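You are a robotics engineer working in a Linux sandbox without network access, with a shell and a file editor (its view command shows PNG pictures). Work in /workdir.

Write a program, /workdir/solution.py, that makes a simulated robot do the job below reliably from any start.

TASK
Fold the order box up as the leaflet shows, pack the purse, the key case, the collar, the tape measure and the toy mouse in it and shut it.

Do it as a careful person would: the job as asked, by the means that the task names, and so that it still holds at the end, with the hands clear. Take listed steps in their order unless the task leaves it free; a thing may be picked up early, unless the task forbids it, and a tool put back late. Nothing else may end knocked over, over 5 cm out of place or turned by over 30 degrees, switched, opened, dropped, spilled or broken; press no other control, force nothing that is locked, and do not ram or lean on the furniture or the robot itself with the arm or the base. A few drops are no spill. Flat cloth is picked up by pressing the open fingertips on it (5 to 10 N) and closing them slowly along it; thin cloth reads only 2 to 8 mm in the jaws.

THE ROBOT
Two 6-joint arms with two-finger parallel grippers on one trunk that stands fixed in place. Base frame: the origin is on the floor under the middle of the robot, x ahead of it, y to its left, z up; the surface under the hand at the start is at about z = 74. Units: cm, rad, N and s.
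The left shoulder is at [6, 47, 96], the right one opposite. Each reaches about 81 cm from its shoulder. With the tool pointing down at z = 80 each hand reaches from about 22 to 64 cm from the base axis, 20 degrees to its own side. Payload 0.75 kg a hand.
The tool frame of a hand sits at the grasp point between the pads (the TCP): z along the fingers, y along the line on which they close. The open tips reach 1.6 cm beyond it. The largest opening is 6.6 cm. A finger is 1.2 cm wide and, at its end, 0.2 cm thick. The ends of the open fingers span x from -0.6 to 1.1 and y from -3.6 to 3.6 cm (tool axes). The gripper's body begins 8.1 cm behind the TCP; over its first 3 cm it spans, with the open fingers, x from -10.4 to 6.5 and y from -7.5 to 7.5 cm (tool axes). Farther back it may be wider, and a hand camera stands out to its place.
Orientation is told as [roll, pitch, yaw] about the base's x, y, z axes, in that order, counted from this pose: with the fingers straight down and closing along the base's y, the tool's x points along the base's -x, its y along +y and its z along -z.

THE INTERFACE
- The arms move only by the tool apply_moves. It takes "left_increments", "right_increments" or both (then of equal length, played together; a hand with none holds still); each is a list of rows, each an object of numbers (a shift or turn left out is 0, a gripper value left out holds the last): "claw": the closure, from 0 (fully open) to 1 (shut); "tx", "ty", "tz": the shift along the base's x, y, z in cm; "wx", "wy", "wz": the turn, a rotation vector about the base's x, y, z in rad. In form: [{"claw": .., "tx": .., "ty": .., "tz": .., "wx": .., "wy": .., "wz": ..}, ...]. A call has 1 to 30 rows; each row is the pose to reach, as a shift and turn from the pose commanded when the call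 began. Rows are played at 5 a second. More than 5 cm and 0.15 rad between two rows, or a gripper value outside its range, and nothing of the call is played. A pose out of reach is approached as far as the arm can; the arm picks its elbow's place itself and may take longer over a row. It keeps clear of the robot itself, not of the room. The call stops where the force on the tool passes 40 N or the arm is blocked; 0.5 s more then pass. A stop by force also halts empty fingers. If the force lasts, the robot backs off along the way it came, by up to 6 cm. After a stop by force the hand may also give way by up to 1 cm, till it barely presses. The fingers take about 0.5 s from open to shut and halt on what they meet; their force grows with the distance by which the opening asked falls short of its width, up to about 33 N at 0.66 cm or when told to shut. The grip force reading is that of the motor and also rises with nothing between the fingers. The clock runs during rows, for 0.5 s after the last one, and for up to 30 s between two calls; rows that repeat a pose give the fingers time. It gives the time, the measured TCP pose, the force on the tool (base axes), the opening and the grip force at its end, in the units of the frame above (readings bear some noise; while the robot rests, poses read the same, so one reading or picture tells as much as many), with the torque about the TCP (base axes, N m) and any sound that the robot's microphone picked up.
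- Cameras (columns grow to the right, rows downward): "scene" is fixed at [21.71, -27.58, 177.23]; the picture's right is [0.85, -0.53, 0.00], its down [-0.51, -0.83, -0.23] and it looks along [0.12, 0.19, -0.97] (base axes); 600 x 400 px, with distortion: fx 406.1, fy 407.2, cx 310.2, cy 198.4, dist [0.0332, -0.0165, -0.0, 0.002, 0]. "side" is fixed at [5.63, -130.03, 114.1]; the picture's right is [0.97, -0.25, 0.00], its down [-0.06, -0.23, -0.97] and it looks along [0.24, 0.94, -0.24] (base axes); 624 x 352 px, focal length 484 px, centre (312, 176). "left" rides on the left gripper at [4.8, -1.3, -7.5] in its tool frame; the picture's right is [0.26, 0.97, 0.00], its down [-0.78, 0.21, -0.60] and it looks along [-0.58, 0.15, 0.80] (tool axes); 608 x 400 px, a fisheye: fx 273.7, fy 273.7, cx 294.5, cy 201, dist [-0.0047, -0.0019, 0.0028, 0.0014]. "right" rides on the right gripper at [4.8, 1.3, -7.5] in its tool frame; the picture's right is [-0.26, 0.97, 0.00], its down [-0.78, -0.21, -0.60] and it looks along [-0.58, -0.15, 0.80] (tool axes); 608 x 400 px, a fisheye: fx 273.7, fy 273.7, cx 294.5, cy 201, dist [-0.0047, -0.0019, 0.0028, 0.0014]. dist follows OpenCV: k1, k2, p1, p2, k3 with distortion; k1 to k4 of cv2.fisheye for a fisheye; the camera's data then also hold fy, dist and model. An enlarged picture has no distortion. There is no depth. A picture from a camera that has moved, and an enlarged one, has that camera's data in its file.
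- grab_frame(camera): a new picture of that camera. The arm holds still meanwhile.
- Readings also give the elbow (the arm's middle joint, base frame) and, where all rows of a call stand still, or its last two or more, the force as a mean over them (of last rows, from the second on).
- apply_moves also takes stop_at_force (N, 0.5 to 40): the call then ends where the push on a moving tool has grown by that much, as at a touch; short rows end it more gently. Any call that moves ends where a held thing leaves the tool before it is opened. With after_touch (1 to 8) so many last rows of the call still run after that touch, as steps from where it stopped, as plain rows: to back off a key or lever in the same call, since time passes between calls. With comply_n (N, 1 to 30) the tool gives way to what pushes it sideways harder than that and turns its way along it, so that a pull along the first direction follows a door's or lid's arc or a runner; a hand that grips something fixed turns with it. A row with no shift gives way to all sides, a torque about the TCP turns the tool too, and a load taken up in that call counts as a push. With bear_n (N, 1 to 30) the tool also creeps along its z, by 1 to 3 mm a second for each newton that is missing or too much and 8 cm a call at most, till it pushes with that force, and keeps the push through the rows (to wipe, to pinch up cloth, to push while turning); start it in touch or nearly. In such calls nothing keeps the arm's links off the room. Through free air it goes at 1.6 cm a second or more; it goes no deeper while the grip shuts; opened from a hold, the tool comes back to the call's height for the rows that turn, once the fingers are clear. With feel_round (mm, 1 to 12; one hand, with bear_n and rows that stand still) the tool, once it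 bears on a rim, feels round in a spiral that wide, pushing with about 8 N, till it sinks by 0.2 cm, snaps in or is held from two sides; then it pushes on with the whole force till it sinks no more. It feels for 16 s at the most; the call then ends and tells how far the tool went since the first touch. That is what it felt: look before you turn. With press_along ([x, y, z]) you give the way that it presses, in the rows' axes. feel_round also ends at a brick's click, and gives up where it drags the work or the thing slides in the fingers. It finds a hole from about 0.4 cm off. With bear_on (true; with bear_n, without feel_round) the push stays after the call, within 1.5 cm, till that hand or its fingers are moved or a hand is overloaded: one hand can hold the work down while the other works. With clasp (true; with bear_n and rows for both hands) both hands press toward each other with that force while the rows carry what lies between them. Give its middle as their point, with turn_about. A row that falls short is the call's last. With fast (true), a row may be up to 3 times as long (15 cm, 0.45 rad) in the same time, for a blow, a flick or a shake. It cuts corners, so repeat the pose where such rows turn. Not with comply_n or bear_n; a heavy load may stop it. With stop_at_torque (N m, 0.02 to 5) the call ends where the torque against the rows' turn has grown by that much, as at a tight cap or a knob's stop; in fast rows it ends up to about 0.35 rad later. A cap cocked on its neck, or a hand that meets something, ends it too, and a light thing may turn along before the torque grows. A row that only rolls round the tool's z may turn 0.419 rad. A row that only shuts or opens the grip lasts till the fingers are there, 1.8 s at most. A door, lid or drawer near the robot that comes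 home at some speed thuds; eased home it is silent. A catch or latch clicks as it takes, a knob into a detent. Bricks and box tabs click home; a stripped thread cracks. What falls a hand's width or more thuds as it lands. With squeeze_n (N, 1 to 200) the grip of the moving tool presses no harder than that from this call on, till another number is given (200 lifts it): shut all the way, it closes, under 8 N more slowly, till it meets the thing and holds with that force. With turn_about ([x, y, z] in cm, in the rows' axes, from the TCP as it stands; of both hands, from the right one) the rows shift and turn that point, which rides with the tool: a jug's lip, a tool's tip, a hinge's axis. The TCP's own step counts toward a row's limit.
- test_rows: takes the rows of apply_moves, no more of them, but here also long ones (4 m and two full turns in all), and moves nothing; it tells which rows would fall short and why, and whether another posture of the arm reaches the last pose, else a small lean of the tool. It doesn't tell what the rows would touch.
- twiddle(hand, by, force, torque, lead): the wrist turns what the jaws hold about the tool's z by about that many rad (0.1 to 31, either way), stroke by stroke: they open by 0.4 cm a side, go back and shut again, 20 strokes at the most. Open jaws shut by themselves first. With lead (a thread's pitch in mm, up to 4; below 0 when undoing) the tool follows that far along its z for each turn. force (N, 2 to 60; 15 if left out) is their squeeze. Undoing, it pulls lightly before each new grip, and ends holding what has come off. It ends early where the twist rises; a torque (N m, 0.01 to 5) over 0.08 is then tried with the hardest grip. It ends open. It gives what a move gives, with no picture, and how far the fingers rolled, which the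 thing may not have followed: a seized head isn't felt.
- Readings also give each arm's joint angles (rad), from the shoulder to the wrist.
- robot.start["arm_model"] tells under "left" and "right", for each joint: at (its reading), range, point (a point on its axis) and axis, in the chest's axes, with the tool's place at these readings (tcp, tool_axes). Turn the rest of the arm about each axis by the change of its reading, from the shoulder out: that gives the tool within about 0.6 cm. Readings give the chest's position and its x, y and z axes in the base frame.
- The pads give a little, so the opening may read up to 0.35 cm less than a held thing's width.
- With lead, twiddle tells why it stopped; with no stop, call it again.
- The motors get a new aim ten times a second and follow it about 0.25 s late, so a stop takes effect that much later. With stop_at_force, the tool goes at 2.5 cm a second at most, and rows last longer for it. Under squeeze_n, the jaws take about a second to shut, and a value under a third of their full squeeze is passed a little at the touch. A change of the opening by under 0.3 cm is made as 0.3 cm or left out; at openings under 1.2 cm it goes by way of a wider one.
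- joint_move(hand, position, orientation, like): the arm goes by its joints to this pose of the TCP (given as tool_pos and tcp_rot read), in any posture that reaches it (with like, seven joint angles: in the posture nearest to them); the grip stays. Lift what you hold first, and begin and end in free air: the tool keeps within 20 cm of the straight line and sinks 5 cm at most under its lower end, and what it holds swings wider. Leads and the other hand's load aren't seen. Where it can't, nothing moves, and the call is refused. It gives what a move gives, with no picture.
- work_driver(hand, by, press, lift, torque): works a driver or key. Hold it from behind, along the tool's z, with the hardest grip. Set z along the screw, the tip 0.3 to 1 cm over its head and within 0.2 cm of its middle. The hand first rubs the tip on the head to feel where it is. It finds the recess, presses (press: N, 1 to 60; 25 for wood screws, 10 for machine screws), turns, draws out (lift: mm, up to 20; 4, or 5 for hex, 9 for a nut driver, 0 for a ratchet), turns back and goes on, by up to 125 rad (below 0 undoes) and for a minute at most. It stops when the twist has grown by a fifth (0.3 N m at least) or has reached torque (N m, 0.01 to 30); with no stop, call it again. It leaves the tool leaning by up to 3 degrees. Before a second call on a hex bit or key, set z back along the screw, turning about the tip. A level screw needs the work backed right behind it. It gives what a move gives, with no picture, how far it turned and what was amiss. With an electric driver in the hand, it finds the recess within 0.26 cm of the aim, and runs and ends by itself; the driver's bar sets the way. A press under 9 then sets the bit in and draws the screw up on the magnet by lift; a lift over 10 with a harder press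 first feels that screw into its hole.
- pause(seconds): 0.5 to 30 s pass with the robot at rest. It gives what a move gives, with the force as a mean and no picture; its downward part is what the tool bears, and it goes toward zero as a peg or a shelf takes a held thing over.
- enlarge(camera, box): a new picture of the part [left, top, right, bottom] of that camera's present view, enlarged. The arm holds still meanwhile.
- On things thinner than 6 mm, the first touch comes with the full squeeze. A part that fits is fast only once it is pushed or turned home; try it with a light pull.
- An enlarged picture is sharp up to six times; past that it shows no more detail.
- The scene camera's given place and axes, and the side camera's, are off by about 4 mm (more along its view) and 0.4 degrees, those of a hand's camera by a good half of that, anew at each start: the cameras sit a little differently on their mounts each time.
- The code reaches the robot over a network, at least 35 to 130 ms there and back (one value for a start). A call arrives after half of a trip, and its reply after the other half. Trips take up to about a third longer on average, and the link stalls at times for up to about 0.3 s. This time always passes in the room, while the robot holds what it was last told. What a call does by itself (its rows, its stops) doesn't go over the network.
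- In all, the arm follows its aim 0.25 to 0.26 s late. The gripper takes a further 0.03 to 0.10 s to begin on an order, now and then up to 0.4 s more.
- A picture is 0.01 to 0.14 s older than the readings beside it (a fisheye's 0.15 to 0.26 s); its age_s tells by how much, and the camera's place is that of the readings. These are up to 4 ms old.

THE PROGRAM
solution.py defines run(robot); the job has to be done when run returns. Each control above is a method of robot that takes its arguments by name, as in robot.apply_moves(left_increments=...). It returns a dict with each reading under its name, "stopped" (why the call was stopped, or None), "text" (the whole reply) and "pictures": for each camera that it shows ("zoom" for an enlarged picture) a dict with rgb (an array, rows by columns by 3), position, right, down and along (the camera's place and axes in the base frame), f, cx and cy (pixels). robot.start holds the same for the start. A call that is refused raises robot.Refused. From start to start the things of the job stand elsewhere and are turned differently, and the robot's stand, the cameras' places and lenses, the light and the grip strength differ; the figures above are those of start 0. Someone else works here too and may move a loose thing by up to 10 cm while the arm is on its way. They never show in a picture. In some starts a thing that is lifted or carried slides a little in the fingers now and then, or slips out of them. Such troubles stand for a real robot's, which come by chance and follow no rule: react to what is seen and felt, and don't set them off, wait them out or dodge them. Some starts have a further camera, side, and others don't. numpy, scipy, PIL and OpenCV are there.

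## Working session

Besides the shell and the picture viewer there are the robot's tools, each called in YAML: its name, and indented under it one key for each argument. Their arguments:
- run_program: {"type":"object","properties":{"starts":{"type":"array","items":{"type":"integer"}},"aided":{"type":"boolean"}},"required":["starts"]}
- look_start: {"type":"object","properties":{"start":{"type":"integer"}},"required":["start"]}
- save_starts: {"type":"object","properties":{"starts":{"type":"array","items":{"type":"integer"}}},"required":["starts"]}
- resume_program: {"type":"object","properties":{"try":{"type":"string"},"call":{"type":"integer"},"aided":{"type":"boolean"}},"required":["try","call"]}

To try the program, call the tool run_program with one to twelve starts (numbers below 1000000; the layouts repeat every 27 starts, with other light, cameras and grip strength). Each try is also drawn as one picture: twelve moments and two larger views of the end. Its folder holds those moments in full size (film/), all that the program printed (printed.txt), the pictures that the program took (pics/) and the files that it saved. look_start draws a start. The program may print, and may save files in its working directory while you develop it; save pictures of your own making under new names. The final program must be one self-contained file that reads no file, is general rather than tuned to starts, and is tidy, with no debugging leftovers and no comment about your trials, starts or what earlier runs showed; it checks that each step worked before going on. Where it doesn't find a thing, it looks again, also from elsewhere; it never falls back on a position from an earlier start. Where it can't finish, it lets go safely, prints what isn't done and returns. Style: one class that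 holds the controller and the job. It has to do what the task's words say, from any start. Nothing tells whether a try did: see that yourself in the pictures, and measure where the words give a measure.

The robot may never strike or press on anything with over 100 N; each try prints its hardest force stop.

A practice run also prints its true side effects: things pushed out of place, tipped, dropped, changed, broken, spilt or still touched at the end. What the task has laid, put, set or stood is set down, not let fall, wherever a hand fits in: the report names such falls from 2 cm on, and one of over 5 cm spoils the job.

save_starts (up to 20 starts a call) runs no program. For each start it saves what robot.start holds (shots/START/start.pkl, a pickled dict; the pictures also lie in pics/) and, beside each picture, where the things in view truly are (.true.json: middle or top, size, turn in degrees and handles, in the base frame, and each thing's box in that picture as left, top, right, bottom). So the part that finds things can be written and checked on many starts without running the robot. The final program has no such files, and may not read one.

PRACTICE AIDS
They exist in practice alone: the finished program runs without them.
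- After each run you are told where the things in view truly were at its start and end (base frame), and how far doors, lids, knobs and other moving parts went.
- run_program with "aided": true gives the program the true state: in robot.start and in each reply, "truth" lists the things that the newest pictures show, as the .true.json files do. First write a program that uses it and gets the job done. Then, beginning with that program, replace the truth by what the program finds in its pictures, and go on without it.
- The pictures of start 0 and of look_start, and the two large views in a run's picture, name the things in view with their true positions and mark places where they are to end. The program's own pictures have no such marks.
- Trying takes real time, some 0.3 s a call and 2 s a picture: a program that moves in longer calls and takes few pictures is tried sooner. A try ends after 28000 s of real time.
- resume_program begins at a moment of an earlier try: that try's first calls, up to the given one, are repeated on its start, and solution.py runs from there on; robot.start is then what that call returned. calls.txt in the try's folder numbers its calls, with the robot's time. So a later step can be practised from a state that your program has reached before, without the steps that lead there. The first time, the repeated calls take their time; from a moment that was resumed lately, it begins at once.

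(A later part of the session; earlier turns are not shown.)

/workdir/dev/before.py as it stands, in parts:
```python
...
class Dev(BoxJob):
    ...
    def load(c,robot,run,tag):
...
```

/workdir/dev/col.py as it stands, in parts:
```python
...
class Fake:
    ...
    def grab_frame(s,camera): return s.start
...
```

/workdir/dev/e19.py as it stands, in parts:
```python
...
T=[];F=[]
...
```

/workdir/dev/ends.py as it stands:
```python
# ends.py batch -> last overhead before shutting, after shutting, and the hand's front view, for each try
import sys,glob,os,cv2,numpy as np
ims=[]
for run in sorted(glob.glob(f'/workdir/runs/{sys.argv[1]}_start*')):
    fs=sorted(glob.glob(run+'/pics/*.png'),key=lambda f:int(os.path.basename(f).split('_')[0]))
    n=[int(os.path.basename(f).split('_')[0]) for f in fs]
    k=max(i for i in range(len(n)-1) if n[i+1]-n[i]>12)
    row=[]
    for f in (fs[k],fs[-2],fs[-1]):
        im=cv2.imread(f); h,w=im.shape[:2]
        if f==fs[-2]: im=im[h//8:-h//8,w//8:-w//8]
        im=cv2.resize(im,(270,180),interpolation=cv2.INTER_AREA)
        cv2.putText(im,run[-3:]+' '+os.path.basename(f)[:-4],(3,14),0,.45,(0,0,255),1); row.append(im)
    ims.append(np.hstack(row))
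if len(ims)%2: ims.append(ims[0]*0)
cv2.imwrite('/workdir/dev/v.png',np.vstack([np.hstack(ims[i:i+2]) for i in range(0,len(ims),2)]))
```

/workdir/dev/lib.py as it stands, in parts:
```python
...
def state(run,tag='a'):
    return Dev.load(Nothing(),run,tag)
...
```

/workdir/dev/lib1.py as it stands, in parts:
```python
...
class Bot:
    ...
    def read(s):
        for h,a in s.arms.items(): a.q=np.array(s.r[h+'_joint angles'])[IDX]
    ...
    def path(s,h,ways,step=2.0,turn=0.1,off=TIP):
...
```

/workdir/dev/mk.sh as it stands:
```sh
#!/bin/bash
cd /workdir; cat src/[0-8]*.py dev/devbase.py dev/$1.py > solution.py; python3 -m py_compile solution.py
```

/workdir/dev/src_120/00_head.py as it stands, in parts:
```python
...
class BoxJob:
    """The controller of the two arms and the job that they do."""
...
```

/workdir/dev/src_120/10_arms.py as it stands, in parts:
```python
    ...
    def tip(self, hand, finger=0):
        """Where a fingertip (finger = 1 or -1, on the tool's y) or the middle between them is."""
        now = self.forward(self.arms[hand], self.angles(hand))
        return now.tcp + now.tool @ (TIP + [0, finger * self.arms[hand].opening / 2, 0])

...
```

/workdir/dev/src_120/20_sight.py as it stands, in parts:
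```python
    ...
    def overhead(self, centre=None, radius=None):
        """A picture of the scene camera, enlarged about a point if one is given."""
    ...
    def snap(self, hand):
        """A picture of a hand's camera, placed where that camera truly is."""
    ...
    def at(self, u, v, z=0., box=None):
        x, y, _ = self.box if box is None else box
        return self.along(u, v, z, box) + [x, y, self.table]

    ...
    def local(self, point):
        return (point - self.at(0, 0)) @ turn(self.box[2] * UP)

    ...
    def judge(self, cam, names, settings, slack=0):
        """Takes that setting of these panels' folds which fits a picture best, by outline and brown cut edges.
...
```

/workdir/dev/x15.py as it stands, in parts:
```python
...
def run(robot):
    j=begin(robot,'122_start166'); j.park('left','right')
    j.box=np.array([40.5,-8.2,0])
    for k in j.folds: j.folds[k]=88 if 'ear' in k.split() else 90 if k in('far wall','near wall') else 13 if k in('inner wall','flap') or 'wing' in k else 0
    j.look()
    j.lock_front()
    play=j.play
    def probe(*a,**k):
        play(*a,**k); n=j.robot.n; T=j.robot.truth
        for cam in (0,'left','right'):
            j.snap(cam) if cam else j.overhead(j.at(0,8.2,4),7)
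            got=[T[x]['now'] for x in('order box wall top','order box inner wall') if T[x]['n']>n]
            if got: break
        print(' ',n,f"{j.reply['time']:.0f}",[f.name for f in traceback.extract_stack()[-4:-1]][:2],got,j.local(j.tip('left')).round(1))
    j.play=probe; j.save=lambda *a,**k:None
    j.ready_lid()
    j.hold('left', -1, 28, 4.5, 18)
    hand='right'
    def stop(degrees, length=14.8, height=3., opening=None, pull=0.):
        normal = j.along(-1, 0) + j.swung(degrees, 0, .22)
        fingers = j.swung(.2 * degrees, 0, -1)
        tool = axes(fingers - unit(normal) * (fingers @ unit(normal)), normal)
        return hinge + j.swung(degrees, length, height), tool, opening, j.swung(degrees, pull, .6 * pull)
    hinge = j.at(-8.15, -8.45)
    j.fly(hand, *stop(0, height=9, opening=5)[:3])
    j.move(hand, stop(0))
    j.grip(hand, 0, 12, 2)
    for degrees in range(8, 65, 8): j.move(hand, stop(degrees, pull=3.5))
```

```bash
cd /workdir; sed -i "s/    j.play=probe/    j.play=probe; j.save=lambda *a,**k:None/" dev/x15.py; dev/mk.sh x15; python3 dev/ends.py 121; ls runs | tail -30; cat runs/126*/printed.txt 2>/dev/null | tail -40
```

```text
120_start147
120_start148
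120_start149
120_start150
120_start151
120_start152
120_start153
120_start154
120_start155
120_start156
120_start157
120_start158
121_start162
121_start163
121_start164
121_start165
121_start166
121_start167
121_start168
121_start169
121_start170
121_start171
121_start172
121_start173
122_start163
122_start166
123_start163
124_start166
125_start166
126_start166
look 145 t935 [39.39  4.04  1.21] err [ 0.68 -0.51] 0.2 q319/362
  146 941 ['action', 'hold'] [88.0, 91.2] [-0.2 -9.4  9.1]
  148 942 ['hold', 'touch_down'] [] [ -0.1 -15.4   1.6]
  152 944 ['hold', 'touch_down'] [] [ -0.3 -15.4   0.4]
  156 948 ['action', 'fold_over'] [] [ -0.2 -15.4   0.3]
  160 950 ['action', 'fold_over'] [] [ -0.2 -15.4   0.3]
  164 956 ['action', 'fold_over'] [] [  0.1 -15.2   0.4]
  168 957 ['fold_over', 'insist'] [] [  0.1 -15.2   0.4]
  tip angle 160 r 3.6 push 3.0
  173 966 ['action', 'fold_over'] [] [  0.1 -15.2   0.3]
  178 971 ['_look', 'look'] [] [  0.1 -15.2   0.3]
look 182 t971 [39.29  4.24  2.86] err [ 0.69 -0.51] -0.1 q193/210 NBE84/88 NWg92/95
JUDGE 2 near wing est [95] true [92.1]
Traceback (most recent call last):
  File "solution.py", line 1719, in run
    j.ready_lid()
    ~~~~~~~~~~~^^
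  File "solution.py", line 1536, in ready_lid
    self.stand('near wing', hold, 95, 86, (-8.8, -24), (-1, 0), (0, -1), 4.65, 161, 5, lean=16)
    ~~~~~~~~~~^^^^^^^^^^^^^^^^^^^^^^^^^^^^^^^^^^^^^^^^^^^^^^^^^^^^^^^^^^^^^^^^^^^^^^^^^^^^^^^^^
  File "solution.py", line 1490, in stand
    self.bend(name, action, expected, least, range(0, 120))
    ~~~~~~~~~^^^^^^^^^^^^^^^^^^^^^^^^^^^^^^^^^^^^^^^^^^^^^^
  File "solution.py", line 1420, in bend
    if self.attempt(action, [name], [expected], [[angle] for angle in angles], slack) >= least:
       ~~~~~~~~~~~~^^^^^^^^^^^^^^^^^^^^^^^^^^^^^^^^^^^^^^^^^^^^^^^^^^^^^^^^^^^^^^^^^^
  File "solution.py", line 1414, in attempt
    self.judge(cam, names, settings, slack)
    ~~~~~~~~~~^^^^^^^^^^^^^^^^^^^^^^^^^^^^^
  File "solution.py", line 1691, in _judge
    s.save(f'j{s.judged}')
    ~~~~~~^^^^^^^^^^^^^^^^
  File "solution.py", line 1613, in save
    pickle.dump((st,s.robot.n,s.robot.truth),open(f'st_{tag}.pkl','wb')); print('SAVED',tag,'call',s.robot.n,'t',s.reply['time'])
    ~~~~~~~~~~~^^^^^^^^^^^^^^^^^^^^^^^^^^^^^^^^^^^^^^^^^^^^^^^^^^^^^^^^^
AttributeError: Can't get local object 'run.<locals>.probe'
```

View /workdir/dev/v.png

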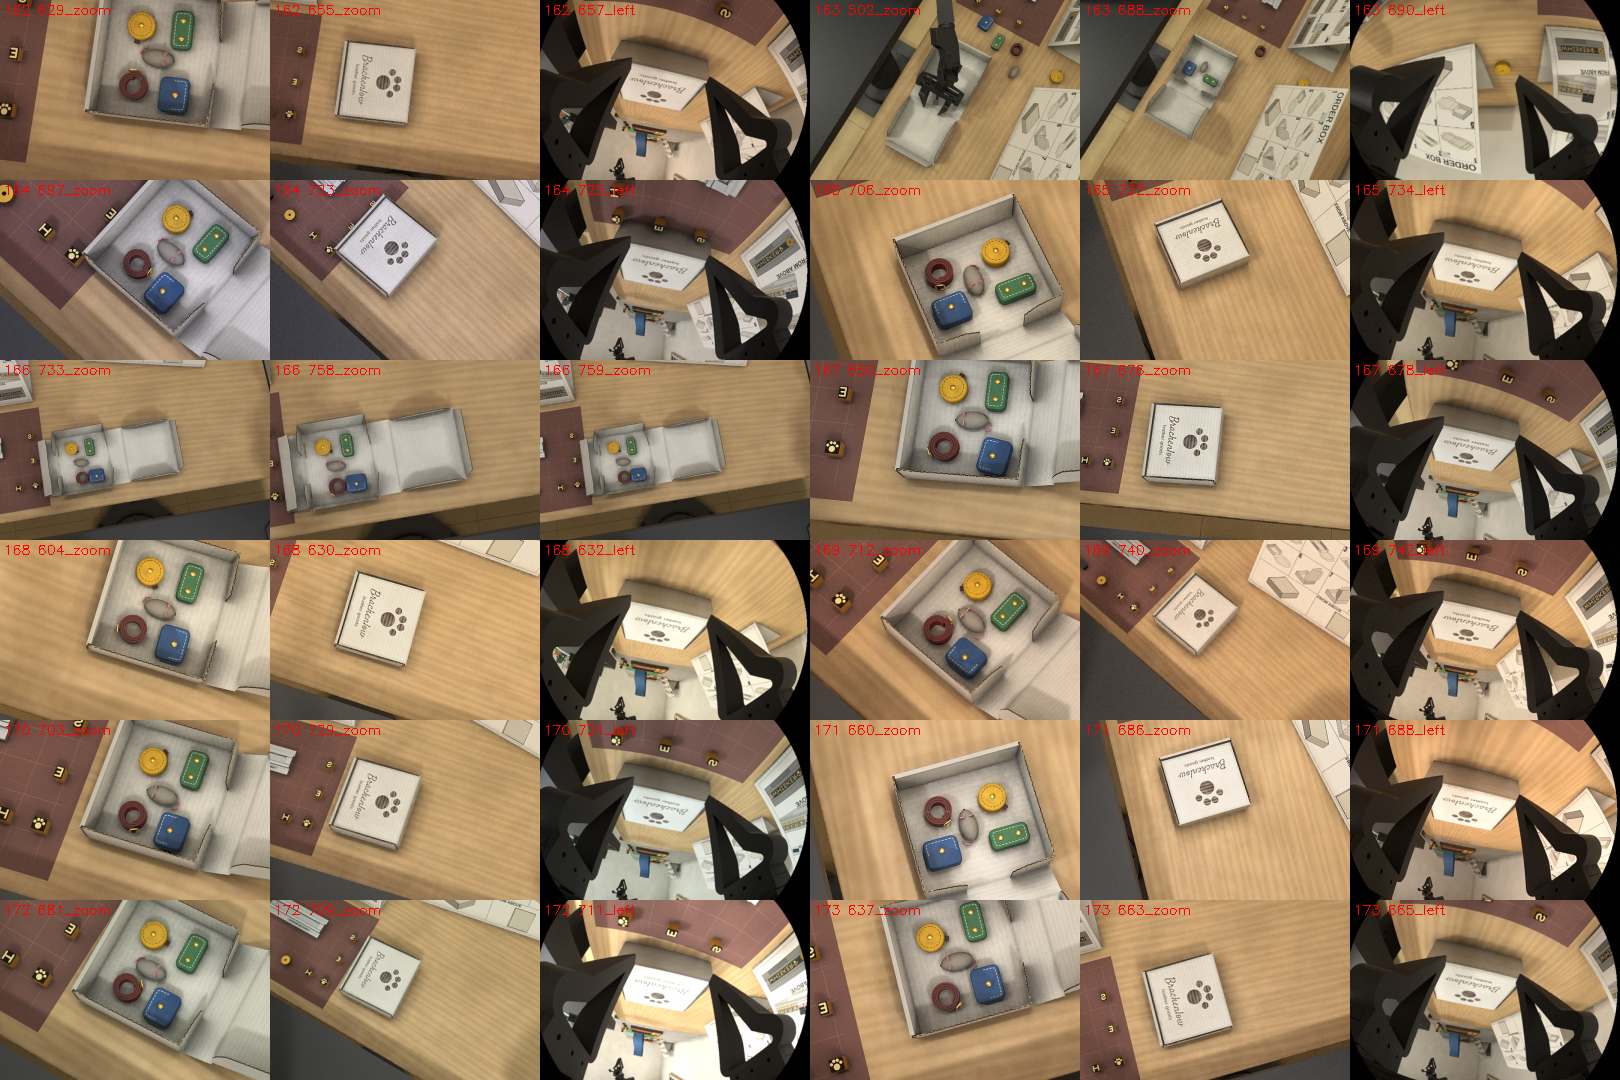

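```bash
cd /workdir; ls runs/121_start166 runs/121_start166/pics | head -40; cat runs/125_start166/printed.txt | tail -70; cat runs/121_start166/printed.txt
```

```text
runs/121_start166:
calls.txt
film
film.png
pics
printed.txt
solution.py

runs/121_start166/pics:
000_left.json
000_left.png
000_right.json
000_right.png
000_scene.json
000_scene.png
000_side.json
000_side.png
005_scene.json
005_scene.png
006_zoom.json
006_zoom.png
008_left.json
008_left.png
011_left.json
011_left.png
013_left.json
013_left.png
016_left.json
016_left.png
019_left.json
019_left.png
021_left.json
021_left.png
024_zoom.json
024_zoom.png
025_scene.json
025_scene.png
026_zoom.json
026_zoom.png
028_right.json
look 79 t839 [40.8  -7.3   1.59] err [ 0.7  -0.55] 0.6 q349/374 IW0?/14 F14/13 FW0?/88 FFE0?/88 FBE0?/88 FWg0?/14 NW0?/88 NFE0?/88 NBE0?/88 NWg0?/14
begin [40.9, -7.4, 74.1] 1 0 LF14 
  room []
look 87 t839 [40.81 -7.29  1.57] err [ 0.71 -0.54] 0.6 q354/383
  up [40.8, -7.5, 74.1] 1 0 RFE89? LFE90 RS86 LS88 WT8 FW88 IW23 
  free [40.8, -7.5, 74.1] 1 0 RFE89? LFE86 RS86 LS88 FW46 IW14 
  roll [40.8, -7.5, 74.1] 1 0 RFE96 LFE98 RS86? LS87 WT14 FW91 IW30 
  roll [40.8, -7.5, 74.1] 1 0 RFE97 LFE99 RS86? LS87 WT45 FW91 IW32 
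  roll [40.8, -7.5, 74.1] 1 0 RFE90 LFE90 RS86? LS89 WT90 FW88 IW35 
  roll [40.8, -7.5, 74.1] 1 0 RFE90 LFE90 RS86? LS89 WT88 FW90 IW27 
  low [40.8, -7.5, 74.1] 1 0 RFE90 LFE90 RS86? LS90 WT101 FW90 IW61 
   l tip [-0.38  6.18  0.28] err [-0.38 -0.02 -0.22] F [-2.9  2.9 10.6] w 2.56 0.3
NOTE 110 ['stopped in row 12 (left hand): the held thing left the tool; the commanded pose is now the measured one']
  pinched [40.8, -7.5, 74.2] 1 1 RFE90 LFE90 RS86? LS90 WT75 FW90 IW105 
 l tip [-0.26  8.04  1.03] err [-0.26 -0.16  0.13] F [-1.3 -2.9 -5.7] w 0.54 22.6
  wiped [40.6, -7.6, 74.1] 1 0 RFE90 LFE90 RS86? LS90 WT79 FW90 IW101 
 l tip [-0.43  8.08  0.68] err [-0.19  0.06 -0.  ] F [-2.   1.6  9. ] w 0.59 7.9
NOTE 122 ['heard: click, click']
  seated [40.6, -7.6, 74.1] 1 0 RFE90 LFE90 RS90? LS90 WT89 FW90 IW91 
look 127 t909 [40.4  -7.32  1.67] err [ 0.6  -0.37] 0.7 q398/456 IW91/92 WT89/88 FW90/90 FW90/89 FFE90/88 FBE88/88 FWg18?/14 NW90/88 NFE90?/88 NBE80/88 NWg12?/16
JUDGE 1 front wall est [90, 88, 92] true [89.5, 88.7, 90.6]
SAVED j1 call 127 t 908.7
  clicks 2
locked [40.6, -7.6, 74.1] 1 0 RFE90? LFE90 RS90 LS90 WT89 FW90 IW91 
  room []
look 138 t917 [40.31 -7.39  1.69] err [ 0.61 -0.34] 0.7 q473/534
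  level [0.3  0.18]  level [0.3  0.18]look 146 t938 [39.32  4.08  1.2 ] err [ 0.72 -0.58] 0.2 q296/310
  tip angle 160 r 3.7 push 3.0
  over [39.3, 4.1, 74.1] 2 0 WT89? IW91? A-0
look 159 t971 [39.19  4.27  2.57] err [ 0.69 -0.59] 0.6 q206/222 NBE82/88 NWg92/96
JUDGE 2 near wing est [95] true [92.4]
SAVED j2 call 159 t 970.8
  tip angle 164 r 3.4 push 5.0
  over [39.3, 4.2, 74.1] 2 0 WT89? IW91? A-0
look 169 t996 [39.32  4.3   2.53] err [ 0.81 -0.55] 0.5 q237/305 FWg98/101
JUDGE 3 far wing est [99] true [97.5]
SAVED j3 call 169 t 996.3
  tip angle 118 r 3.4 push 3.0
  over [39.3, 4.2, 74.1] 2 0 WT89? IW91? A-0
look 179 t1018 [39.45  4.53  2.14] err [ 0.95 -0.32] 0.1 q260/302 F67/66
JUDGE 4 flap est [64] true [67.3]
SAVED j4 call 179 t 1018.1
ready [39.1, 4.4, 74.1] 2 0 WT89? IW91? 
  lifted [39.1, 4.4, 74.1] 2 0 WT73 IW106 A63
 r tip [ -8.21 -12.35  14.66] err [-0.06 -0.11  0.04] F [ -9.1 -14.8  -4.4] w 0.13 11.9
  lowered [39.1, 4.4, 74.1] 2 0 WT73 IW105 A19
 r tip [ -8.2  -20.41   9.11] err [-0.05  0.03 -0.07] F [ 8.1 11.  -1.7] w 0.13 11.9
look 201 t1060 [39.12  4.82  2.46] err [ 0.82 -0.23] 0.5 q295/366 IW105/92 WT73/88 BW63?/16 L10?/-0 NBE80/88 NWg103?/95
JUDGE 5 back wall est [15] true [None]
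SAVED j5 call 201 t 1060.2
  under [39.1, 4.5, 74.1] 2 0 WT73 IW105 A20
  up [39.1, 4.5, 74.1] 2 0 WT54 IW64 A90
look 213 t1089 [38.91  4.88  2.55] err [ 0.61 -0.28] 0.5 q359/400 IW64/92 WT54/88 FW85/87 BW34/35 L15?/0 NW87/89
JUDGE 6 back wall est [35] true [None]
SAVED j6 call 213 t 1089.4
raised [39.1, 4.5, 74.1] 2 0 WT54 IW64 
Trying again, as a move was stopped: stopped in row 12 (left hand): the force on the tool passed its limit at 40 N (the readings are from after the stop); the commanded pose is now the measured one.
Trying again, as the collar is not in the fingers.
Stopped, as the lid does not shut. Still to do: shut the lid.
```

```bash
cd /workdir; python3 - <<'E'
s=open('dev/x15.py').read()
s=s.replace("""        for cam in (0,'left','right'):
            j.snap(cam) if cam else j.overhead(j.at(0,8.2,4),7)
""","""        for cam in (0,1,'left','right'):
            j.overhead(j.at(0,8.2,4),7) if not cam else j.robot.grab_frame(camera='side') if cam==1 else j.snap(cam)
""")
s=s.replace("j.local(j.tip('left')).round(1))","j.local(j.tip('left')).round(1),j.local(j.tip('right')).round(1),T['order box'].get('tilt'),T['order box']['centre'])")
open('dev/x15.py','w').write(s)
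E
dev/mk.sh x15
```

```text
(no output)
```

resume_program:
  try: "runs/121_start166"
  call: 394
  aided: true

```text
start 166: the program ran to its end; ended at 1057 s after 214 calls; force stops 0; side effects: order box is still touched; order box right dust is still touched; picture: runs/127_start166/film.png
truly, at the start (base frame, cm): order box middle [42.6, -7.2, 74.1], turned 177.0 degrees; purse middle [69.6, 16.9, 74.9], turned -94.0 degrees; order box inside top [42.6, -7.3, 74.2], turned 177.0 degrees; key case middle [57.1, 29.5, 74.9], turned 137.0 degrees; collar middle [30.9, 17.5, 74.8], turned 144.0 degrees; tape measure middle [48.4, 18.5, 74.8], turned -140.0 degrees; toy mouse middle [58.8, 14.4, 74.9], turned -17.0 degrees; order box right side middle [30.8, -6.6, 74.1], turned to 0.0 degrees (shut 90.0, open 0.0); order box right back ear middle [30.3, -17.7, 74.1], turned to 0.0 degrees (shut 90.0, open 0.0); order box back wall middle [42.0, -18.4, 74.1], turned to -0.0 degrees (shut 90.0, open 0.0); order box right front ear middle [31.4, 4.5, 74.1], turned to -0.0 degrees (shut 90.0, open 0.0); order box front wall middle [43.2, 4.0, 74.1], turned to -0.0 degrees (shut 90.0, open 0.0); brass paw type middle [33.8, 30.0, 75.1], turned -90.0 degrees; brass e type middle [41.8, 30.0, 75.1], turned -90.0 degrees; order box wall top middle [43.3, 6.9, 74.1], turned to -0.0 degrees (shut 90.0, open 0.0); brass h type middle [33.8, 35.5, 75.1], turned -90.0 degrees
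truly, at the end (base frame, cm): order box middle [39.2, 4.5, 74.1], turned -177.0 degrees; purse middle [69.6, 16.9, 74.9], turned -94.0 degrees; order box inside top [39.2, 4.3, 74.2], turned -177.0 degrees; key case middle [57.1, 29.5, 74.9], turned 137.0 degrees; collar middle [30.9, 17.5, 74.8], turned 144.0 degrees; tape measure middle [48.4, 18.5, 74.8], turned -140.0 degrees; toy mouse middle [58.8, 14.4, 74.9], turned -17.0 degrees; order box right lid wing middle [31.6, -8.8, 87.5], turned to 102.2 degrees (shut 90.0, open 0.0); order box inner wall middle [38.8, 12.4, 76.9], turned to 94.4 degrees (shut 90.0, open 0.0); order box front wall middle [38.8, 12.9, 76.8], turned to 89.5 degrees (shut 90.0, open 0.0); order box right side middle [30.1, 4.0, 76.8], turned to 88.9 degrees (shut 90.0, open 0.0); order box left side middle [48.3, 4.9, 76.8], turned to 89.8 degrees (shut 90.0, open 0.0); order box wall top middle [38.8, 12.7, 79.5], turned to 84.8 degrees (shut 90.0, open 0.0); order box lid middle [39.9, -10.1, 86.1], turned to -2.4 degrees (shut 90.0, open 0.0); order box back wall middle [39.7, -5.1, 76.5], turned to 64.7 degrees (shut 90.0, open 0.0); order box left back ear middle [45.8, -3.5, 76.8], turned to 88.5 degrees (shut 90.0, open 0.0)
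truly, parts that move: order box right side turns from 90 (shut) to 0 (open) degrees: 0 at the start, 0 to 89.9 on the way, 88.9 at the end; order box right back ear turns from 90 (shut) to 0 (open) degrees: 0 at the start, 0 to 83 on the way, 79.8 at the end; order box back wall turns from 90 (shut) to 0 (open) degrees: -0 at the start, -0.2 to 64.7 on the way, 64.7 at the end; order box right front ear turns from 90 (shut) to 0 (open) degrees: -0 at the start, -0 to 98 on the way, 89.6 at the end; order box front wall turns from 90 (shut) to 0 (open) degrees: -0 at the start, -0 to 90.9 on the way, 89.5 at the end; order box wall top turns from 90 (shut) to 0 (open) degrees: -0 at the start, -0 to 99.7 on the way, 84.8 at the end; order box lid flap turns from 90 (shut) to 0 (open) degrees: 13.9 at the start, 13.9 to 120.6 on the way, 68.8 at the end; order box left back ear turns from 90 (shut) to 0 (open) degrees: 88.4 at the start, 87.6 to 88.5 on the way, 88.5 at the end
 [] [ -0.2 -15.4   0.4] [  5.4 -24.1  12.2] 0 [39.4, 4.2, 74.1]
  217 998 ['_look', 'look'] [] [ -0.2 -15.4   0.4] [-16.2 -55.6  27.1] 0 [39.4, 4.2, 74.1]
look 222 t998 [39.43  4.31  2.85] err [ 0.83 -0.55] -0.1 q236/296 FWg98/101
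JUDGE 3 far wing est [100] true [97.9]
  223 1003 ['action', 'fold_over'] [] [ -0.3 -15.4   0.4] [  2.3 -32.7   9.5] 0 [39.4, 4.2, 74.1]
  228 1004 ['action', 'fold_over'] [] [ -0.3 -15.4   0.4] [  2.1 -32.6   3. ] 0 [39.4, 4.2, 74.1]
  233 1009 ['action', 'fold_over'] [] [ -0.3 -15.4   0.4] [  2.2 -27.5   3.6] 0 [39.4, 4.2, 74.1]
  238 1010 ['fold_over', 'insist'] [] [ -0.3 -15.4   0.4] [  2.2 -27.2   3.7] 0 [39.4, 4.2, 74.1]
  tip angle 119 r 3.5 push 3.0
  244 1018 ['action', 'fold_over'] [] [ -0.3 -15.4   0.4] [  2.1 -27.   13.1] 0 [39.4, 4.2, 74.1]
  250 1022 ['_look', 'look'] [] [ -0.3 -15.4   0.4] [-16.2 -55.7  26.8] 0 [39.4, 4.2, 74.1]
look 255 t1022 [39.42  4.58  2.79] err [ 0.82 -0.27] -0.2 q238/298 F69/67
JUDGE 4 flap est [66] true [68.8]
  256 1026 ['run', 'ready_lid'] [88.2] [ -0.2 -10.1   9. ] [-16.2 -56.1  26.8] 0 [39.2, 4.4, 74.1]
  258 1031 ['run', 'ready_lid'] [] [-11.4  42.1  26.9] [-16.3 -56.   26.8] 0 [39.2, 4.4, 74.1]
  263 1035 ['run', 'hold'] [88.2, 91.1] [-0.1  3.5  9.1] [-16.3 -56.   26.9] 0 [39.2, 4.4, 74.1]
  265 1037 ['hold', 'touch_down'] [88.2, 91.1] [-0.2 -1.   1.4] [-16.4 -56.   26.8] 0 [39.2, 4.4, 74.1]
  267 1039 ['hold', 'touch_down'] [88.2, 91.1] [-0.2 -1.1  0.3] [-16.4 -56.   26.8] 0 [39.2, 4.4, 74.1]
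  269 1043 ['<module>', 'run'] [88.2, 91.1] [-0.3 -1.1  0.3] [ -8.  -23.2   9.1] 0 [39.2, 4.4, 74.1]
  271 1045 ['<module>', 'run'] [88.2, 91.1] [-0.3 -1.2  0.4] [ -8.1 -23.1   3.2] 0 [39.2, 4.4, 74.1]
  274 1049 ['<module>', 'run'] [88.2, 91.1] [-0.2 -1.1  0.4] [ -8.3 -22.8   4.7] 0 [39.2, 4.5, 74.1]
  276 1050 ['<module>', 'run'] [88.2, 91.1] [-0.2 -1.1  0.4] [ -8.3 -22.    6.7] 0 [39.2, 4.5, 74.1]
  278 1052 ['<module>', 'run'] [88.2, 91.1] [-0.2 -1.1  0.4] [ -8.3 -20.8   8.4] 0 [39.2, 4.5, 74.1]
  280 1053 ['<module>', 'run'] [84.9, 94.3] [-0.2 -1.1  0.4] [ -8.3 -19.3  10.2] 0 [39.2, 4.5, 74.1]
  282 1054 ['<module>', 'run'] [84.8, 94.4] [-0.2 -1.1  0.3] [ -8.2 -17.9  11.7] 0 [39.2, 4.5, 74.1]
  284 1055 ['<module>', 'run'] [84.8, 94.4] [-0.2 -1.1  0.3] [ -8.2 -16.2  13. ] 0 [39.2, 4.5, 74.1]
  286 1056 ['<module>', 'run'] [84.8, 94.4] [-0.2 -1.1  0.3] [ -8.2 -14.2  14. ] 0 [39.2, 4.5, 74.1]
  288 1057 ['<module>', 'run'] [84.8, 94.4] [-0.2 -1.1  0.3] [ -8.1 -12.3  14.7] 0 [39.2, 4.5, 74.1]
```

```bash
cd /workdir; for d in runs/1[01]*_start* runs/09[3-9]*_start*; do if grep -q "NBE" $d/printed.txt; then echo "$d $(grep -o '[NF]BE-\?[0-9]*?\?/[0-9]*' $d/printed.txt | tr '\n' ' ') $(grep 'JUDGE.*back ear' $d/printed.txt | sed 's/JUDGE [0-9]* //; s/ back ear est//; s/true//' | tr '\n' ' ')"; fi; done | tail -70
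```

```text
runs/112_start140 FBE0?/90 NBE0?/90  
runs/115_start140 FBE0?/90 NBE0?/90  
runs/116_start140 FBE0?/90 NBE0?/90  
runs/117_start140 FBE0?/90 NBE0?/90  
runs/118_start140 FBE0?/90 NBE0?/90  
runs/098_start89 NBE88/90  
runs/099_start89 NBE88/90  
```

```bash
cd /workdir; sed -n 330,400p runs/121_start166/calls.txt | cut -c1-160; ls runs/121_start166/pics | grep png | sed -n 95,150p | tr '\n' ' '
```

```text
330 645.7 s apply_moves
331 664.3 s pause
332 667.9 s apply_moves
333 668.0 s grab_frame
334 672.0 s apply_moves
335 672.1 s enlarge
336 677.5 s apply_moves
337 678.9 s apply_moves
338 683.5 s apply_moves
339 684.9 s apply_moves
340 703.5 s pause
341 707.1 s apply_moves
342 707.2 s grab_frame
343 711.2 s apply_moves
344 711.3 s enlarge
345 716.3 s apply_moves
346 718.1 s apply_moves
347 723.5 s apply_moves
348 726.8 s apply_moves
349 730.4 s pause
350 734.8 s apply_moves
351 734.9 s grab_frame
352 738.7 s apply_moves
353 738.8 s enlarge
354 743.4 s apply_moves
355 745.2 s apply_moves
356 750.6 s apply_moves
357 753.6 s apply_moves
358 754.6 s apply_moves
359 755.6 s apply_moves
360 757.4 s apply_moves
361 758.3 s joint_move
362 759.1 s joint_move
363 763.1 s apply_moves
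364 763.2 s enlarge
365 763.4 s enlarge
366 769.0 s apply_moves
367 770.4 s apply_moves
368 772.2 s apply_moves
369 776.8 s apply_moves
370 778.6 s apply_moves
371 784.0 s apply_moves
372 787.0 s apply_moves
373 790.6 s pause
374 795.0 s apply_moves
375 795.1 s grab_frame
376 799.4 s apply_moves
377 799.5 s enlarge
378 804.6 s apply_moves
379 806.4 s apply_moves
380 811.9 s apply_moves
381 815.1 s apply_moves
382 818.7 s pause
383 823.1 s apply_moves
384 823.2 s grab_frame
385 827.4 s apply_moves
386 827.5 s enlarge
387 830.8 s apply_moves
388 835.2 s apply_moves
389 835.3 s enlarge
390 835.5 s enlarge
391 835.7 s enlarge
392 835.9 s enlarge
393 836.0 s enlarge
394 836.1 s enlarge
395 840.9 s apply_moves
396 842.3 s apply_moves
397 844.1 s apply_moves
398 847.5 s apply_moves
399 848.7 s apply_moves
400 854.6 s apply_moves
554_zoom.png 556_left.png 568_zoom.png 569_zoom.png 570_zoom.png 571_zoom.png 573_left.png 584_zoom.png 585_zoom.png 586_zoom.png 587_zoom.png 589_left.png 601_zoom.png 602_zoom.png 603_zoom.png 604_zoom.png 606_left.png 617_zoom.png 618_zoom.png 619_zoom.png 620_zoom.png 622_left.png 630_zoom.png 631_zoom.png 633_left.png 644_zoom.png 645_zoom.png 646_zoom.png 647_zoom.png 648_zoom.png 649_zoom.png 650_zoom.png 651_zoom.png 652_zoom.png 653_zoom.png 654_zoom.png 655_zoom.png 680_zoom.png 681_zoom.png 706_zoom.png 707_zoom.png 732_zoom.png 733_zoom.png 758_zoom.png 759_zoom.png 
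```

```bash
cd /workdir; for d in runs/0[6-9]*_start*; do if grep -q "JUDGE.*back ear" $d/printed.txt; then echo "$d $(grep -o '[NF]BE-\?[0-9]*?\?/[0-9]*' $d/printed.txt | grep -v '^.BE0'| tr '\n' ' ') | $(grep 'JUDGE.* ear' $d/printed.txt | sed 's/JUDGE [0-9]* //; s/ ear est//; s/true//; s/ear/N/;s/far/F/;s/ back/b/;s/ front/f/' | tr '\n' ' ')"; fi; done | tail -60
```

```text
(no output)
```

```bash
cd /workdir; cat dev/mont.py; python3 dev/mont.py runs/121_start166 3 1 351,375,384,353,377,386 2>&1 | tail -3; ls runs/121_start166/pics | grep png | sed -n 60,95p | tr '\n' ' '
```

```text
#!/usr/bin/env python3
# mont.py run [cols] [scale] [selection...]  -> dev/v.png
import sys,glob,cv2,numpy as np,os
run=sorted(glob.glob(f'/workdir/runs/*{sys.argv[1]}_*'))[-1] if not os.path.isdir(sys.argv[1]) else sys.argv[1]
cols=int(sys.argv[2]); sc=float(sys.argv[3])
fs=[f for f in sorted(glob.glob(run+'/pics/*.png'),key=lambda f:int(os.path.basename(f).split('_')[0])) if not os.path.basename(f).startswith('000')]
sel=sys.argv[4:]
if sel:
    out=[]
    for s in sel:
        if ':' in s:
            a=[int(x) if x else None for x in s.split(':')]; out+=fs[slice(*a)]
        elif s.lstrip('-').isdigit(): out.append(fs[int(s)])
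        else: out+=sorted(glob.glob(run+'/'+s))
    fs=out
W,H=int(610*sc),int(400*sc); ims=[]
for f in fs:
    im=cv2.imread(f); k=min(W/im.shape[1],H/im.shape[0]); im=cv2.resize(im,None,fx=k,fy=k,interpolation=cv2.INTER_AREA)
    t=np.zeros((H,W,3),np.uint8); t[:im.shape[0],:im.shape[1]]=im[:H,:W]
    cv2.putText(t,os.path.basename(f)[:-4],(3,14),0,0.45,(0,0,255),1); ims.append(t)
while len(ims)%cols: ims.append(np.zeros((H,W,3),np.uint8))
cv2.imwrite('/workdir/dev/v.png',np.vstack([np.hstack(ims[i:i+cols]) for i in range(0,len(ims),cols)]))
print(run,len(fs))
    return _nx.concatenate(arrs, 0, dtype=dtype, casting=casting)
           ~~~~~~~~~~~~~~~^^^^^^^^^^^^^^^^^^^^^^^^^^^^^^^^^^^^^^^
ValueError: need at least one array to concatenate
391_zoom.png 399_right.png 401_zoom.png 413_zoom.png 414_zoom.png 425_left.png 427_zoom.png 434_left.png 436_zoom.png 439_zoom.png 440_zoom.png 441_zoom.png 442_zoom.png 443_zoom.png 444_zoom.png 474_left.png 476_zoom.png 480_zoom.png 481_zoom.png 482_zoom.png 483_zoom.png 484_zoom.png 485_zoom.png 493_zoom.png 504_right.png 506_zoom.png 513_right.png 516_zoom.png 523_right.png 525_zoom.png 540_right.png 542_zoom.png 548_right.png 550_zoom.png 553_zoom.png 554_zoom.png 
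```

```bash
cd /workdir; ls runs | sed 's/_start.*//' | sort | uniq -c | awk '$1>2{printf "%s(%s) ",$2,$1}'; echo; grep -l "back ear" runs/*/printed.txt | wc -l; grep -H "JUDGE.* back ear" runs/*/printed.txt | tail -60; ls runs/121_start166/pics | grep png | sed -n 42,62p | tr '\n' ' '
```

```text
071(4) 073(4) 074(6) 081(12) 087(12) 090(12) 091(12) 092(12) 093(12) 100(12) 102(8) 109(8) 110(12) 119(4) 120(12) 121(12) 
7
245_zoom.png 269_right.png 271_zoom.png 296_right.png 298_zoom.png 307_zoom.png 330_zoom.png 339_zoom.png 361_zoom.png 362_zoom.png 363_zoom.png 364_zoom.png 365_zoom.png 366_zoom.png 367_zoom.png 379_right.png 381_zoom.png 389_right.png 391_zoom.png 399_right.png 401_zoom.png 
```

```bash
cd /workdir; grep -l "BE" runs/*/printed.txt | wc -l;  for d in runs/07[134]_* runs/081_* runs/087_* runs/09[0-3]_* runs/100_* runs/102_* runs/109_*; do x=$(grep -o '[NF]BE-\?[0-9]*?\?/[0-9]*' $d/printed.txt | grep -v '^.BE0'| tr '\n' ' '); [ -n "$x" ] && echo "$d $x | $(grep 'JUDGE.* ear' $d/printed.txt | sed 's/JUDGE [0-9]* //; s/ ear est//; s/true//; s/near/N/;s/far/F/;s/ back/b/;s/ front/f/' | tr '\n' ' ')"; done | tail -50; grep -c . runs/087_*/printed.txt | head -3; grep -H "back ear" runs/*/printed.txt | head -10 | cut -c1-200
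```

```text
25
runs/087_start1/printed.txt:0
runs/087_start13/printed.txt:0
runs/087_start19/printed.txt:0
runs/016_start23/printed.txt:[39.15 -1.9  76.08] [-0.75  0.3   0.08] [-6.0, -1.1, 7.5]  box [45.8, -2.2, 74.1] -180.0 0 {'right side': 144, 'right back ear': -11, 'right front ear': -11}
runs/016_start23/printed.txt:[31.45 -2.26 76.3 ] [ 0.05 -0.06 -0.2 ] [5.4, 14.5, -5.7]  box [45.8, -2.2, 74.1] -180.0 0 {'right side': 81, 'right back ear': -1, 'right front ear': -1}
runs/016_start23/printed.txt:[31.45 -2.26 76.3 ] [ 0.05 -0.06 -0.2 ] [5.4, 14.5, -5.7]  box [45.8, -2.2, 74.1] -180.0 0 {'right side': 81, 'right back ear': -1, 'right front ear': -1}
runs/036_start4/printed.txt:right back ear 9 0 2.5 2.5 (0.34 0.09||6.6 0.0) (0.03 0.11||5.4 2.3) (0.03 0.11||5.5 3.4) (-0.31 0.21|0.2 0.0|4.8 3.2) (-0.34 0.43|2.5 0.0|4.8 3.0) (-0.39 0.84|5.6 0.0|4.8 
runs/036_start4/printed.txt:left back ear 9 0 2.5 2.5 (0.47 0.13||6.6 0.1) (-0.00 0.16||4.1 1.7) (-0.09 0.15||4.2 3.2) (-0.12 0.13|0.0 0.1|4.2 4.1) (-0.14 0.32|2.0 0.1|4.2 4.3) (-0.21 0.98|7.7 0.0|4.2
runs/037_start4/printed.txt:left back ear 6 0 2.5 2.5 (0.45 0.08||6.6 0.0) (0.10 0.03||4.6 2.1) (0.04 0.09||4.6 1.9) (-4.34 4.33|0.1 0.0|2.7 0.1) (0.01 6.58|0.1 0.0|6.6 0.0)
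runs/044_start4/printed.txt:  over [39.1, -10.1, 74.1] 4 0 {'right side': 146, 'right front ear': -13, 'left side': 18, 'right back ear': -13}
runs/044_start4/printed.txt:  free [39.1, -10.0, 74.1] 4 0 {'right side': 86, 'right front ear': -11, 'left side': 18, 'right back ear': -11}
runs/044_start4/printed.txt:  over [39.1, -10.0, 74.1] 4 0 {'right side': 86, 'right front ear': -11, 'left front ear': -2, 'left side': 139, 'right back ear': -11, 'left back ear': -2}
runs/044_start4/printed.txt:  free [39.0, -10.0, 74.1] 4 0 {'right side': 86, 'right front ear': -11, 'left side': 80, 'right back ear': -11}
```

```bash
cd /workdir; python3 dev/mont.py runs/121_start166 3 .9 pics/389_right.png pics/391_zoom.png pics/399_right.png pics/401_zoom.png pics/413_zoom.png pics/414_zoom.png pics/425_left.png pics/427_zoom.png pics/444_zoom.png
```

```text
runs/121_start166 9
```

View /workdir/dev/v.png

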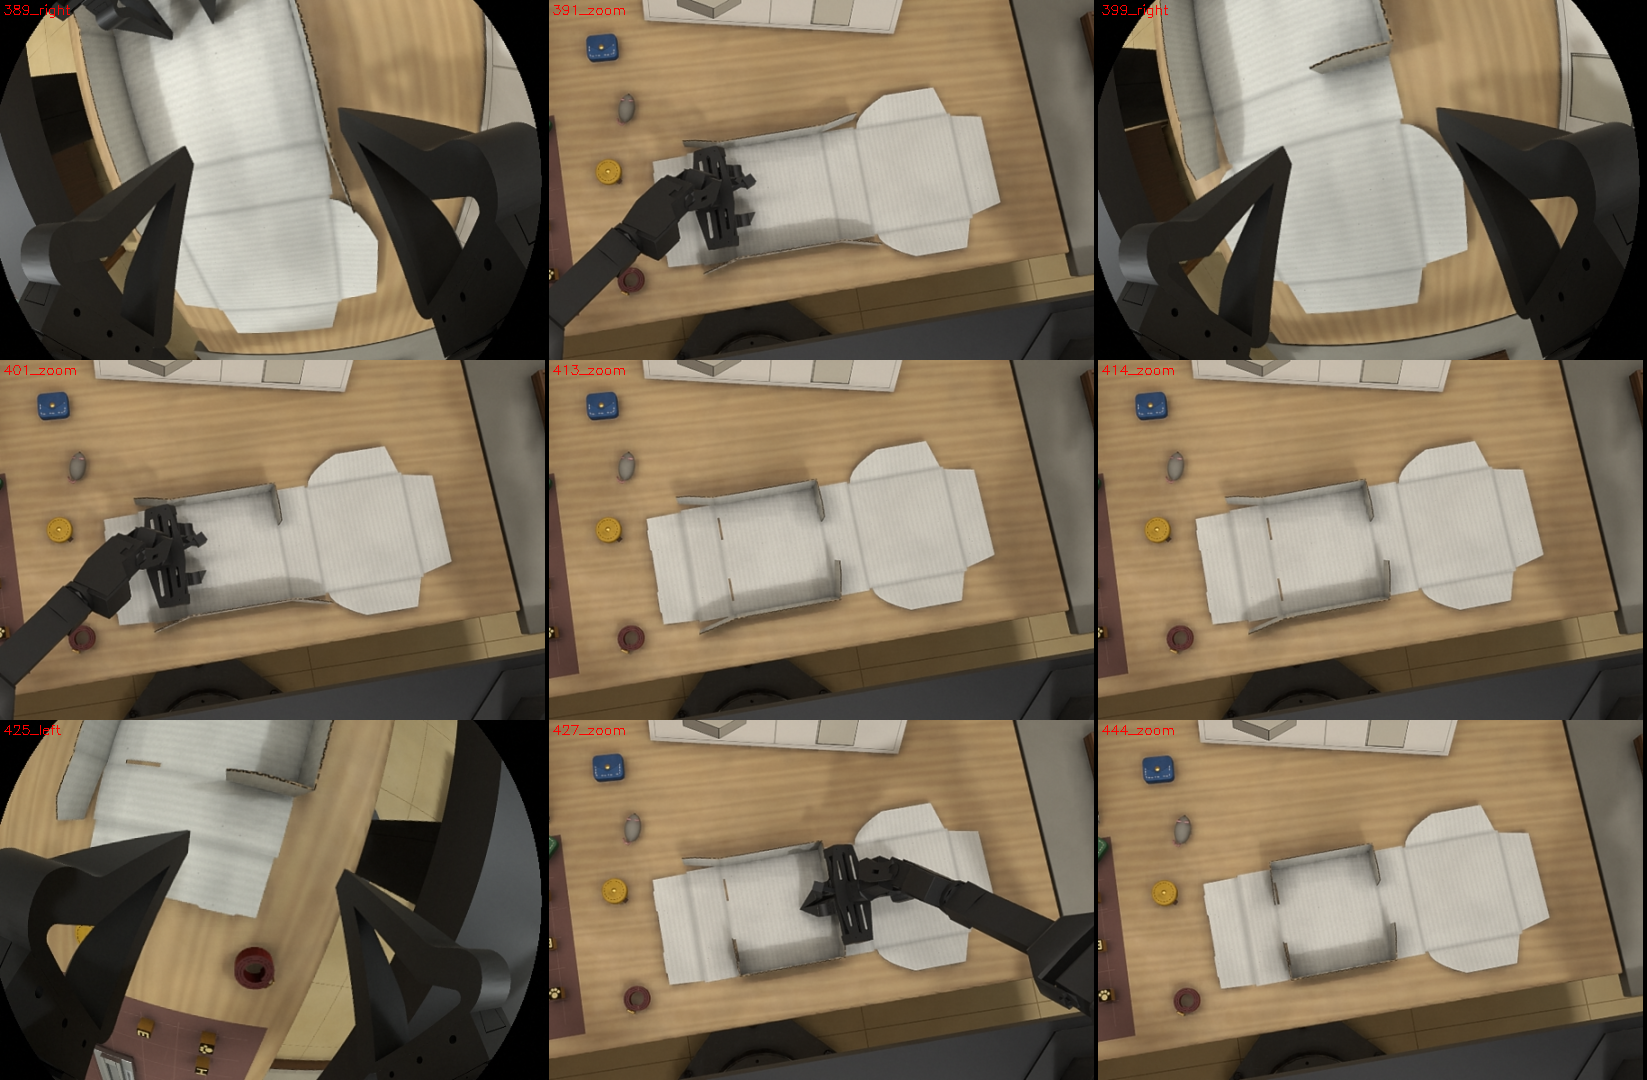

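```bash
cd /workdir; grep -h "JUDGE" runs/*/printed.txt | awk '{print $3,$4,$5}' | sort | uniq -c; grep -H "JUDGE.*ear est" runs/*/printed.txt | head -50; ls runs/*/jd_* | wc -l; ls runs/*/st_* | sed 's/\/st_.*//' | uniq | tr '\n' ' '
```

```text
      3 back wall est
      2 far wing est
      1 flap est [64]
      1 flap est [66]
     13 front wall est
      3 near wing est
1100
runs/009_start23 runs/010_start23 runs/012_start23 runs/013_start23 runs/014_start23 runs/021_start4 runs/023_start4 runs/026_start4 runs/030_start4 runs/035_start4 runs/036_start4 runs/044_start4 runs/045_start4 runs/046_start4 runs/050_start4 runs/052_start4 runs/053_start4 runs/054_start4 runs/055_start4 runs/056_start4 runs/057_start4 runs/058_start4 runs/060_start4 runs/061_start4 runs/062_start4 runs/063_start4 runs/064_start4 runs/065_start4 runs/066_start4 runs/067_start4 runs/069_start4 runs/070_start4 runs/071_start16 runs/071_start19 runs/071_start2 runs/071_start8 runs/072_start2 runs/073_start11 runs/073_start15 runs/073_start16 runs/073_start24 runs/074_start16 runs/074_start24 runs/074_start25 runs/074_start3 runs/074_start4 runs/074_start8 runs/081_start0 runs/081_start11 runs/081_start15 runs/081_start16 runs/081_start19 runs/081_start2 runs/081_start21 runs/081_start24 runs/081_start25 runs/081_start3 runs/081_start4 runs/081_start8 runs/087_start1 runs/087_start13 runs/087_start19 runs/087_start20 runs/087_start22 runs/087_start25 runs/087_start26 runs/087_start4 runs/087_start5 runs/087_start6 runs/087_start7 runs/087_start8 runs/090_start1 runs/090_start10 runs/090_start12 runs/090_start14 runs/090_start17 runs/090_start18 runs/090_start22 runs/090_start23 runs/090_start5 runs/090_start6 runs/090_start7 runs/090_start9 runs/091_start29 runs/091_start31 runs/091_start34 runs/091_start35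 runs/091_start36 runs/091_start40 runs/091_start43 runs/091_start46 runs/091_start47 runs/091_start53 runs/094_start89 runs/094_start90 runs/098_start89 runs/099_start89 runs/102_start101 runs/102_start103 runs/102_start104 runs/102_start117 runs/102_start125 runs/102_start70 runs/102_start89 runs/102_start93 runs/109_start117 runs/109_start127 runs/109_start128 runs/109_start129 runs/109_start130 runs/109_start131 runs/109_start132 runs/109_start89 runs/111_start140 runs/111_start146 runs/118_start140 runs/119_start138 runs/119_start139 runs/119_start144 runs/119_start146 runs/122_start163 runs/122_start166 runs/125_start166 runs/126_start166 runs/127_start166 
```

```bash
cd /workdir; cat dev/lib.py | head -40; cat > dev/e51.py <<'E'
import sys,glob,pickle; sys.path.insert(0,'/workdir/dev'); from lib import *
j=state('122_start163','prepare')
out={}
for f in sorted(glob.glob('/workdir/runs/09[01]*/jd_*.pkl')+glob.glob('/workdir/runs/10[29]*/jd_*.pkl')+glob.glob('/workdir/runs/119*/jd_*.pkl')):
    c,box,table,before,names,settings,white=pickle.load(open(f,'rb'))
    if 'ear' not in names[0].split(): continue
    c.image=c.image.astype(np.float32); j.box,j.table,j.folds,j.white=box,table,dict(before),white
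    BoxJob.judge(j,c,names,[[a] for a in range(50,120,2)])
    out.setdefault(names[0],[]).append((f.split('/')[3][:3]+f.split('start')[1].split('/')[0].rjust(4),j.folds[names[0]],getattr(c,'truth',{}).get(names[0]),c.hand))
for k,v in out.items():
    print(k); print(' '.join(f"{e}/{t}{'' if h else 'S'}" for _,e,t,h in v))
E
python3 dev/e51.py
```

```text
import json,glob,numpy as np,cv2,sys,pickle,os
sys.dont_write_bytecode=True
exec(''.join(open(f).read() for f in sorted(glob.glob('/workdir/src/[0-8]*.py')))+open('/workdir/dev/devbase.py').read())
class Nothing:
    start={}; Refused=RuntimeError
def state(run,tag='a'):
    return Dev.load(Nothing(),run,tag)
def data(run):
    D=pickle.load(open(f'/workdir/runs/{run}/data.pkl','rb'))
    for k,c in D.items():
        if hasattr(c,'image'): c.image=c.image.astype(np.float32)
    return D
NAMES=('purse','key case','collar','tape measure','toy mouse')
def zoomcam(j,f):
    m=json.load(open(f[:-4]+'.json')); m['rgb']=cv2.imread(f)[...,::-1]
    c=j.camera(m); c.hand=None; c.given=(c.position,c.axes); return nudged(c,j.scene_error)
def zoom_after(run,j,cam):
    fs=sorted(glob.glob(f'/workdir/runs/{run}/pics/*.png'),key=lambda f:int(os.path.basename(f).split('_')[0]))
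    for i,f in enumerate(fs):
        if f.endswith(cam.hand+'.png'):
            im=cv2.GaussianBlur(cv2.imread(f)[...,::-1].astype(np.float32),(0,0),.6)
            if np.abs(im-cam.image).mean()<.6: break
    k=i+1
    while k+1<len(fs) and not fs[k+1].endswith(('left.png','right.png')) and not fs[k].endswith('zoom.png'): k+=1
    return fs[k]
def overlay(j,cam,scale=2):
    im=cv2.resize(cam.image[...,::-1].astype(np.uint8),None,fx=scale,fy=scale,interpolation=cv2.INTER_CUBIC)
    for p in project(cam,j.rim(j.panels())[0]): cv2.circle(im,tuple(int(x) for x in ((p+.5)*scale-.5).round()),1,(255,100,0),-1)
    found,px,out=j.edges(cam,j.panels(),4)
    for p in px: cv2.circle(im,tuple(int(x) for x in ((p+.5)*scale-.5).round()),1,(0,0,255),-1)
    return im
far back ear
90/88.4 88/88.8 88/87.1 86/88.3 90/87.1 88/87.2 88/86.9 86/86.9 88/88.4 90/89.2 88/87.5 88/88.4 90/89.0 86/87.7 88/87.2 86/87.4 88/88.5 86/87.7 90/88.7 90/88.6 90/87.6 86/87.2 88/87.1 88/87.0 86/87.9 88/87.0 90/87.9 90/88.5 88/88.0 88/87.8 88/86.6 88/87.0 90/87.7 88/85.9 88/87.4 88/87.5 88/88.5 88/87.9
near back ear
94/90.3 90/88.0 88/87.9 88/89.9 90/88.2 90/87.3 88/86.5 90/88.2 88/88.0 90/88.4 90/87.3 88/88.1 88/88.2 88/88.1 88/88.0 88/89.9 88/88.7 88/88.3 90/88.0 88/88.0 90/88.0 86/87.2 88/86.6 88/87.0 86/87.3 88/87.5 90/88.4 90/88.3 88/89.5 88/88.4 88/87.5 90/89.5 94/89.7 88/87.1 88/87.0 90/88.9 86/86.5 88/90.1
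near front ear
86/88.0 90/88.6 90/88.6 88/88.5 86/87.8 90/88.5 92/90.1 90/88.9 92/89.4 90/88.0 86/88.0 88/88.3 88/88.1 90/89.2 88/88.7 90/88.1 88/88.1 90/89.0 88/88.5 90/88.4 86/87.3 86/88.8 90/89.2 92/88.1 86/88.0 90/88.8 88/89.5 88/88.7 90/89.1 86/88.2 88/87.8 86/88.1 90/88.2 92/88.9 90/87.4 90/88.0 88/88.1 88/88.9
far front ear
84/87.1 90/87.9 86/86.6 86/87.0 84/87.3 86/87.7 90/87.6 88/87.9 86/85.9 86/86.5 82/86.9 88/88.3 88/87.9 88/87.6 88/88.2 88/87.2 88/88.1 84/86.9 86/87.7 86/87.4 84/87.3 84/88.3 84/87.1 86/86.9 84/86.8 84/87.6 86/88.3 86/86.9 90/86.9 86/87.2 88/87.2 86/87.0 86/86.8 86/87.7 92/86.7 88/86.8 86/87.0 88/86.9
```

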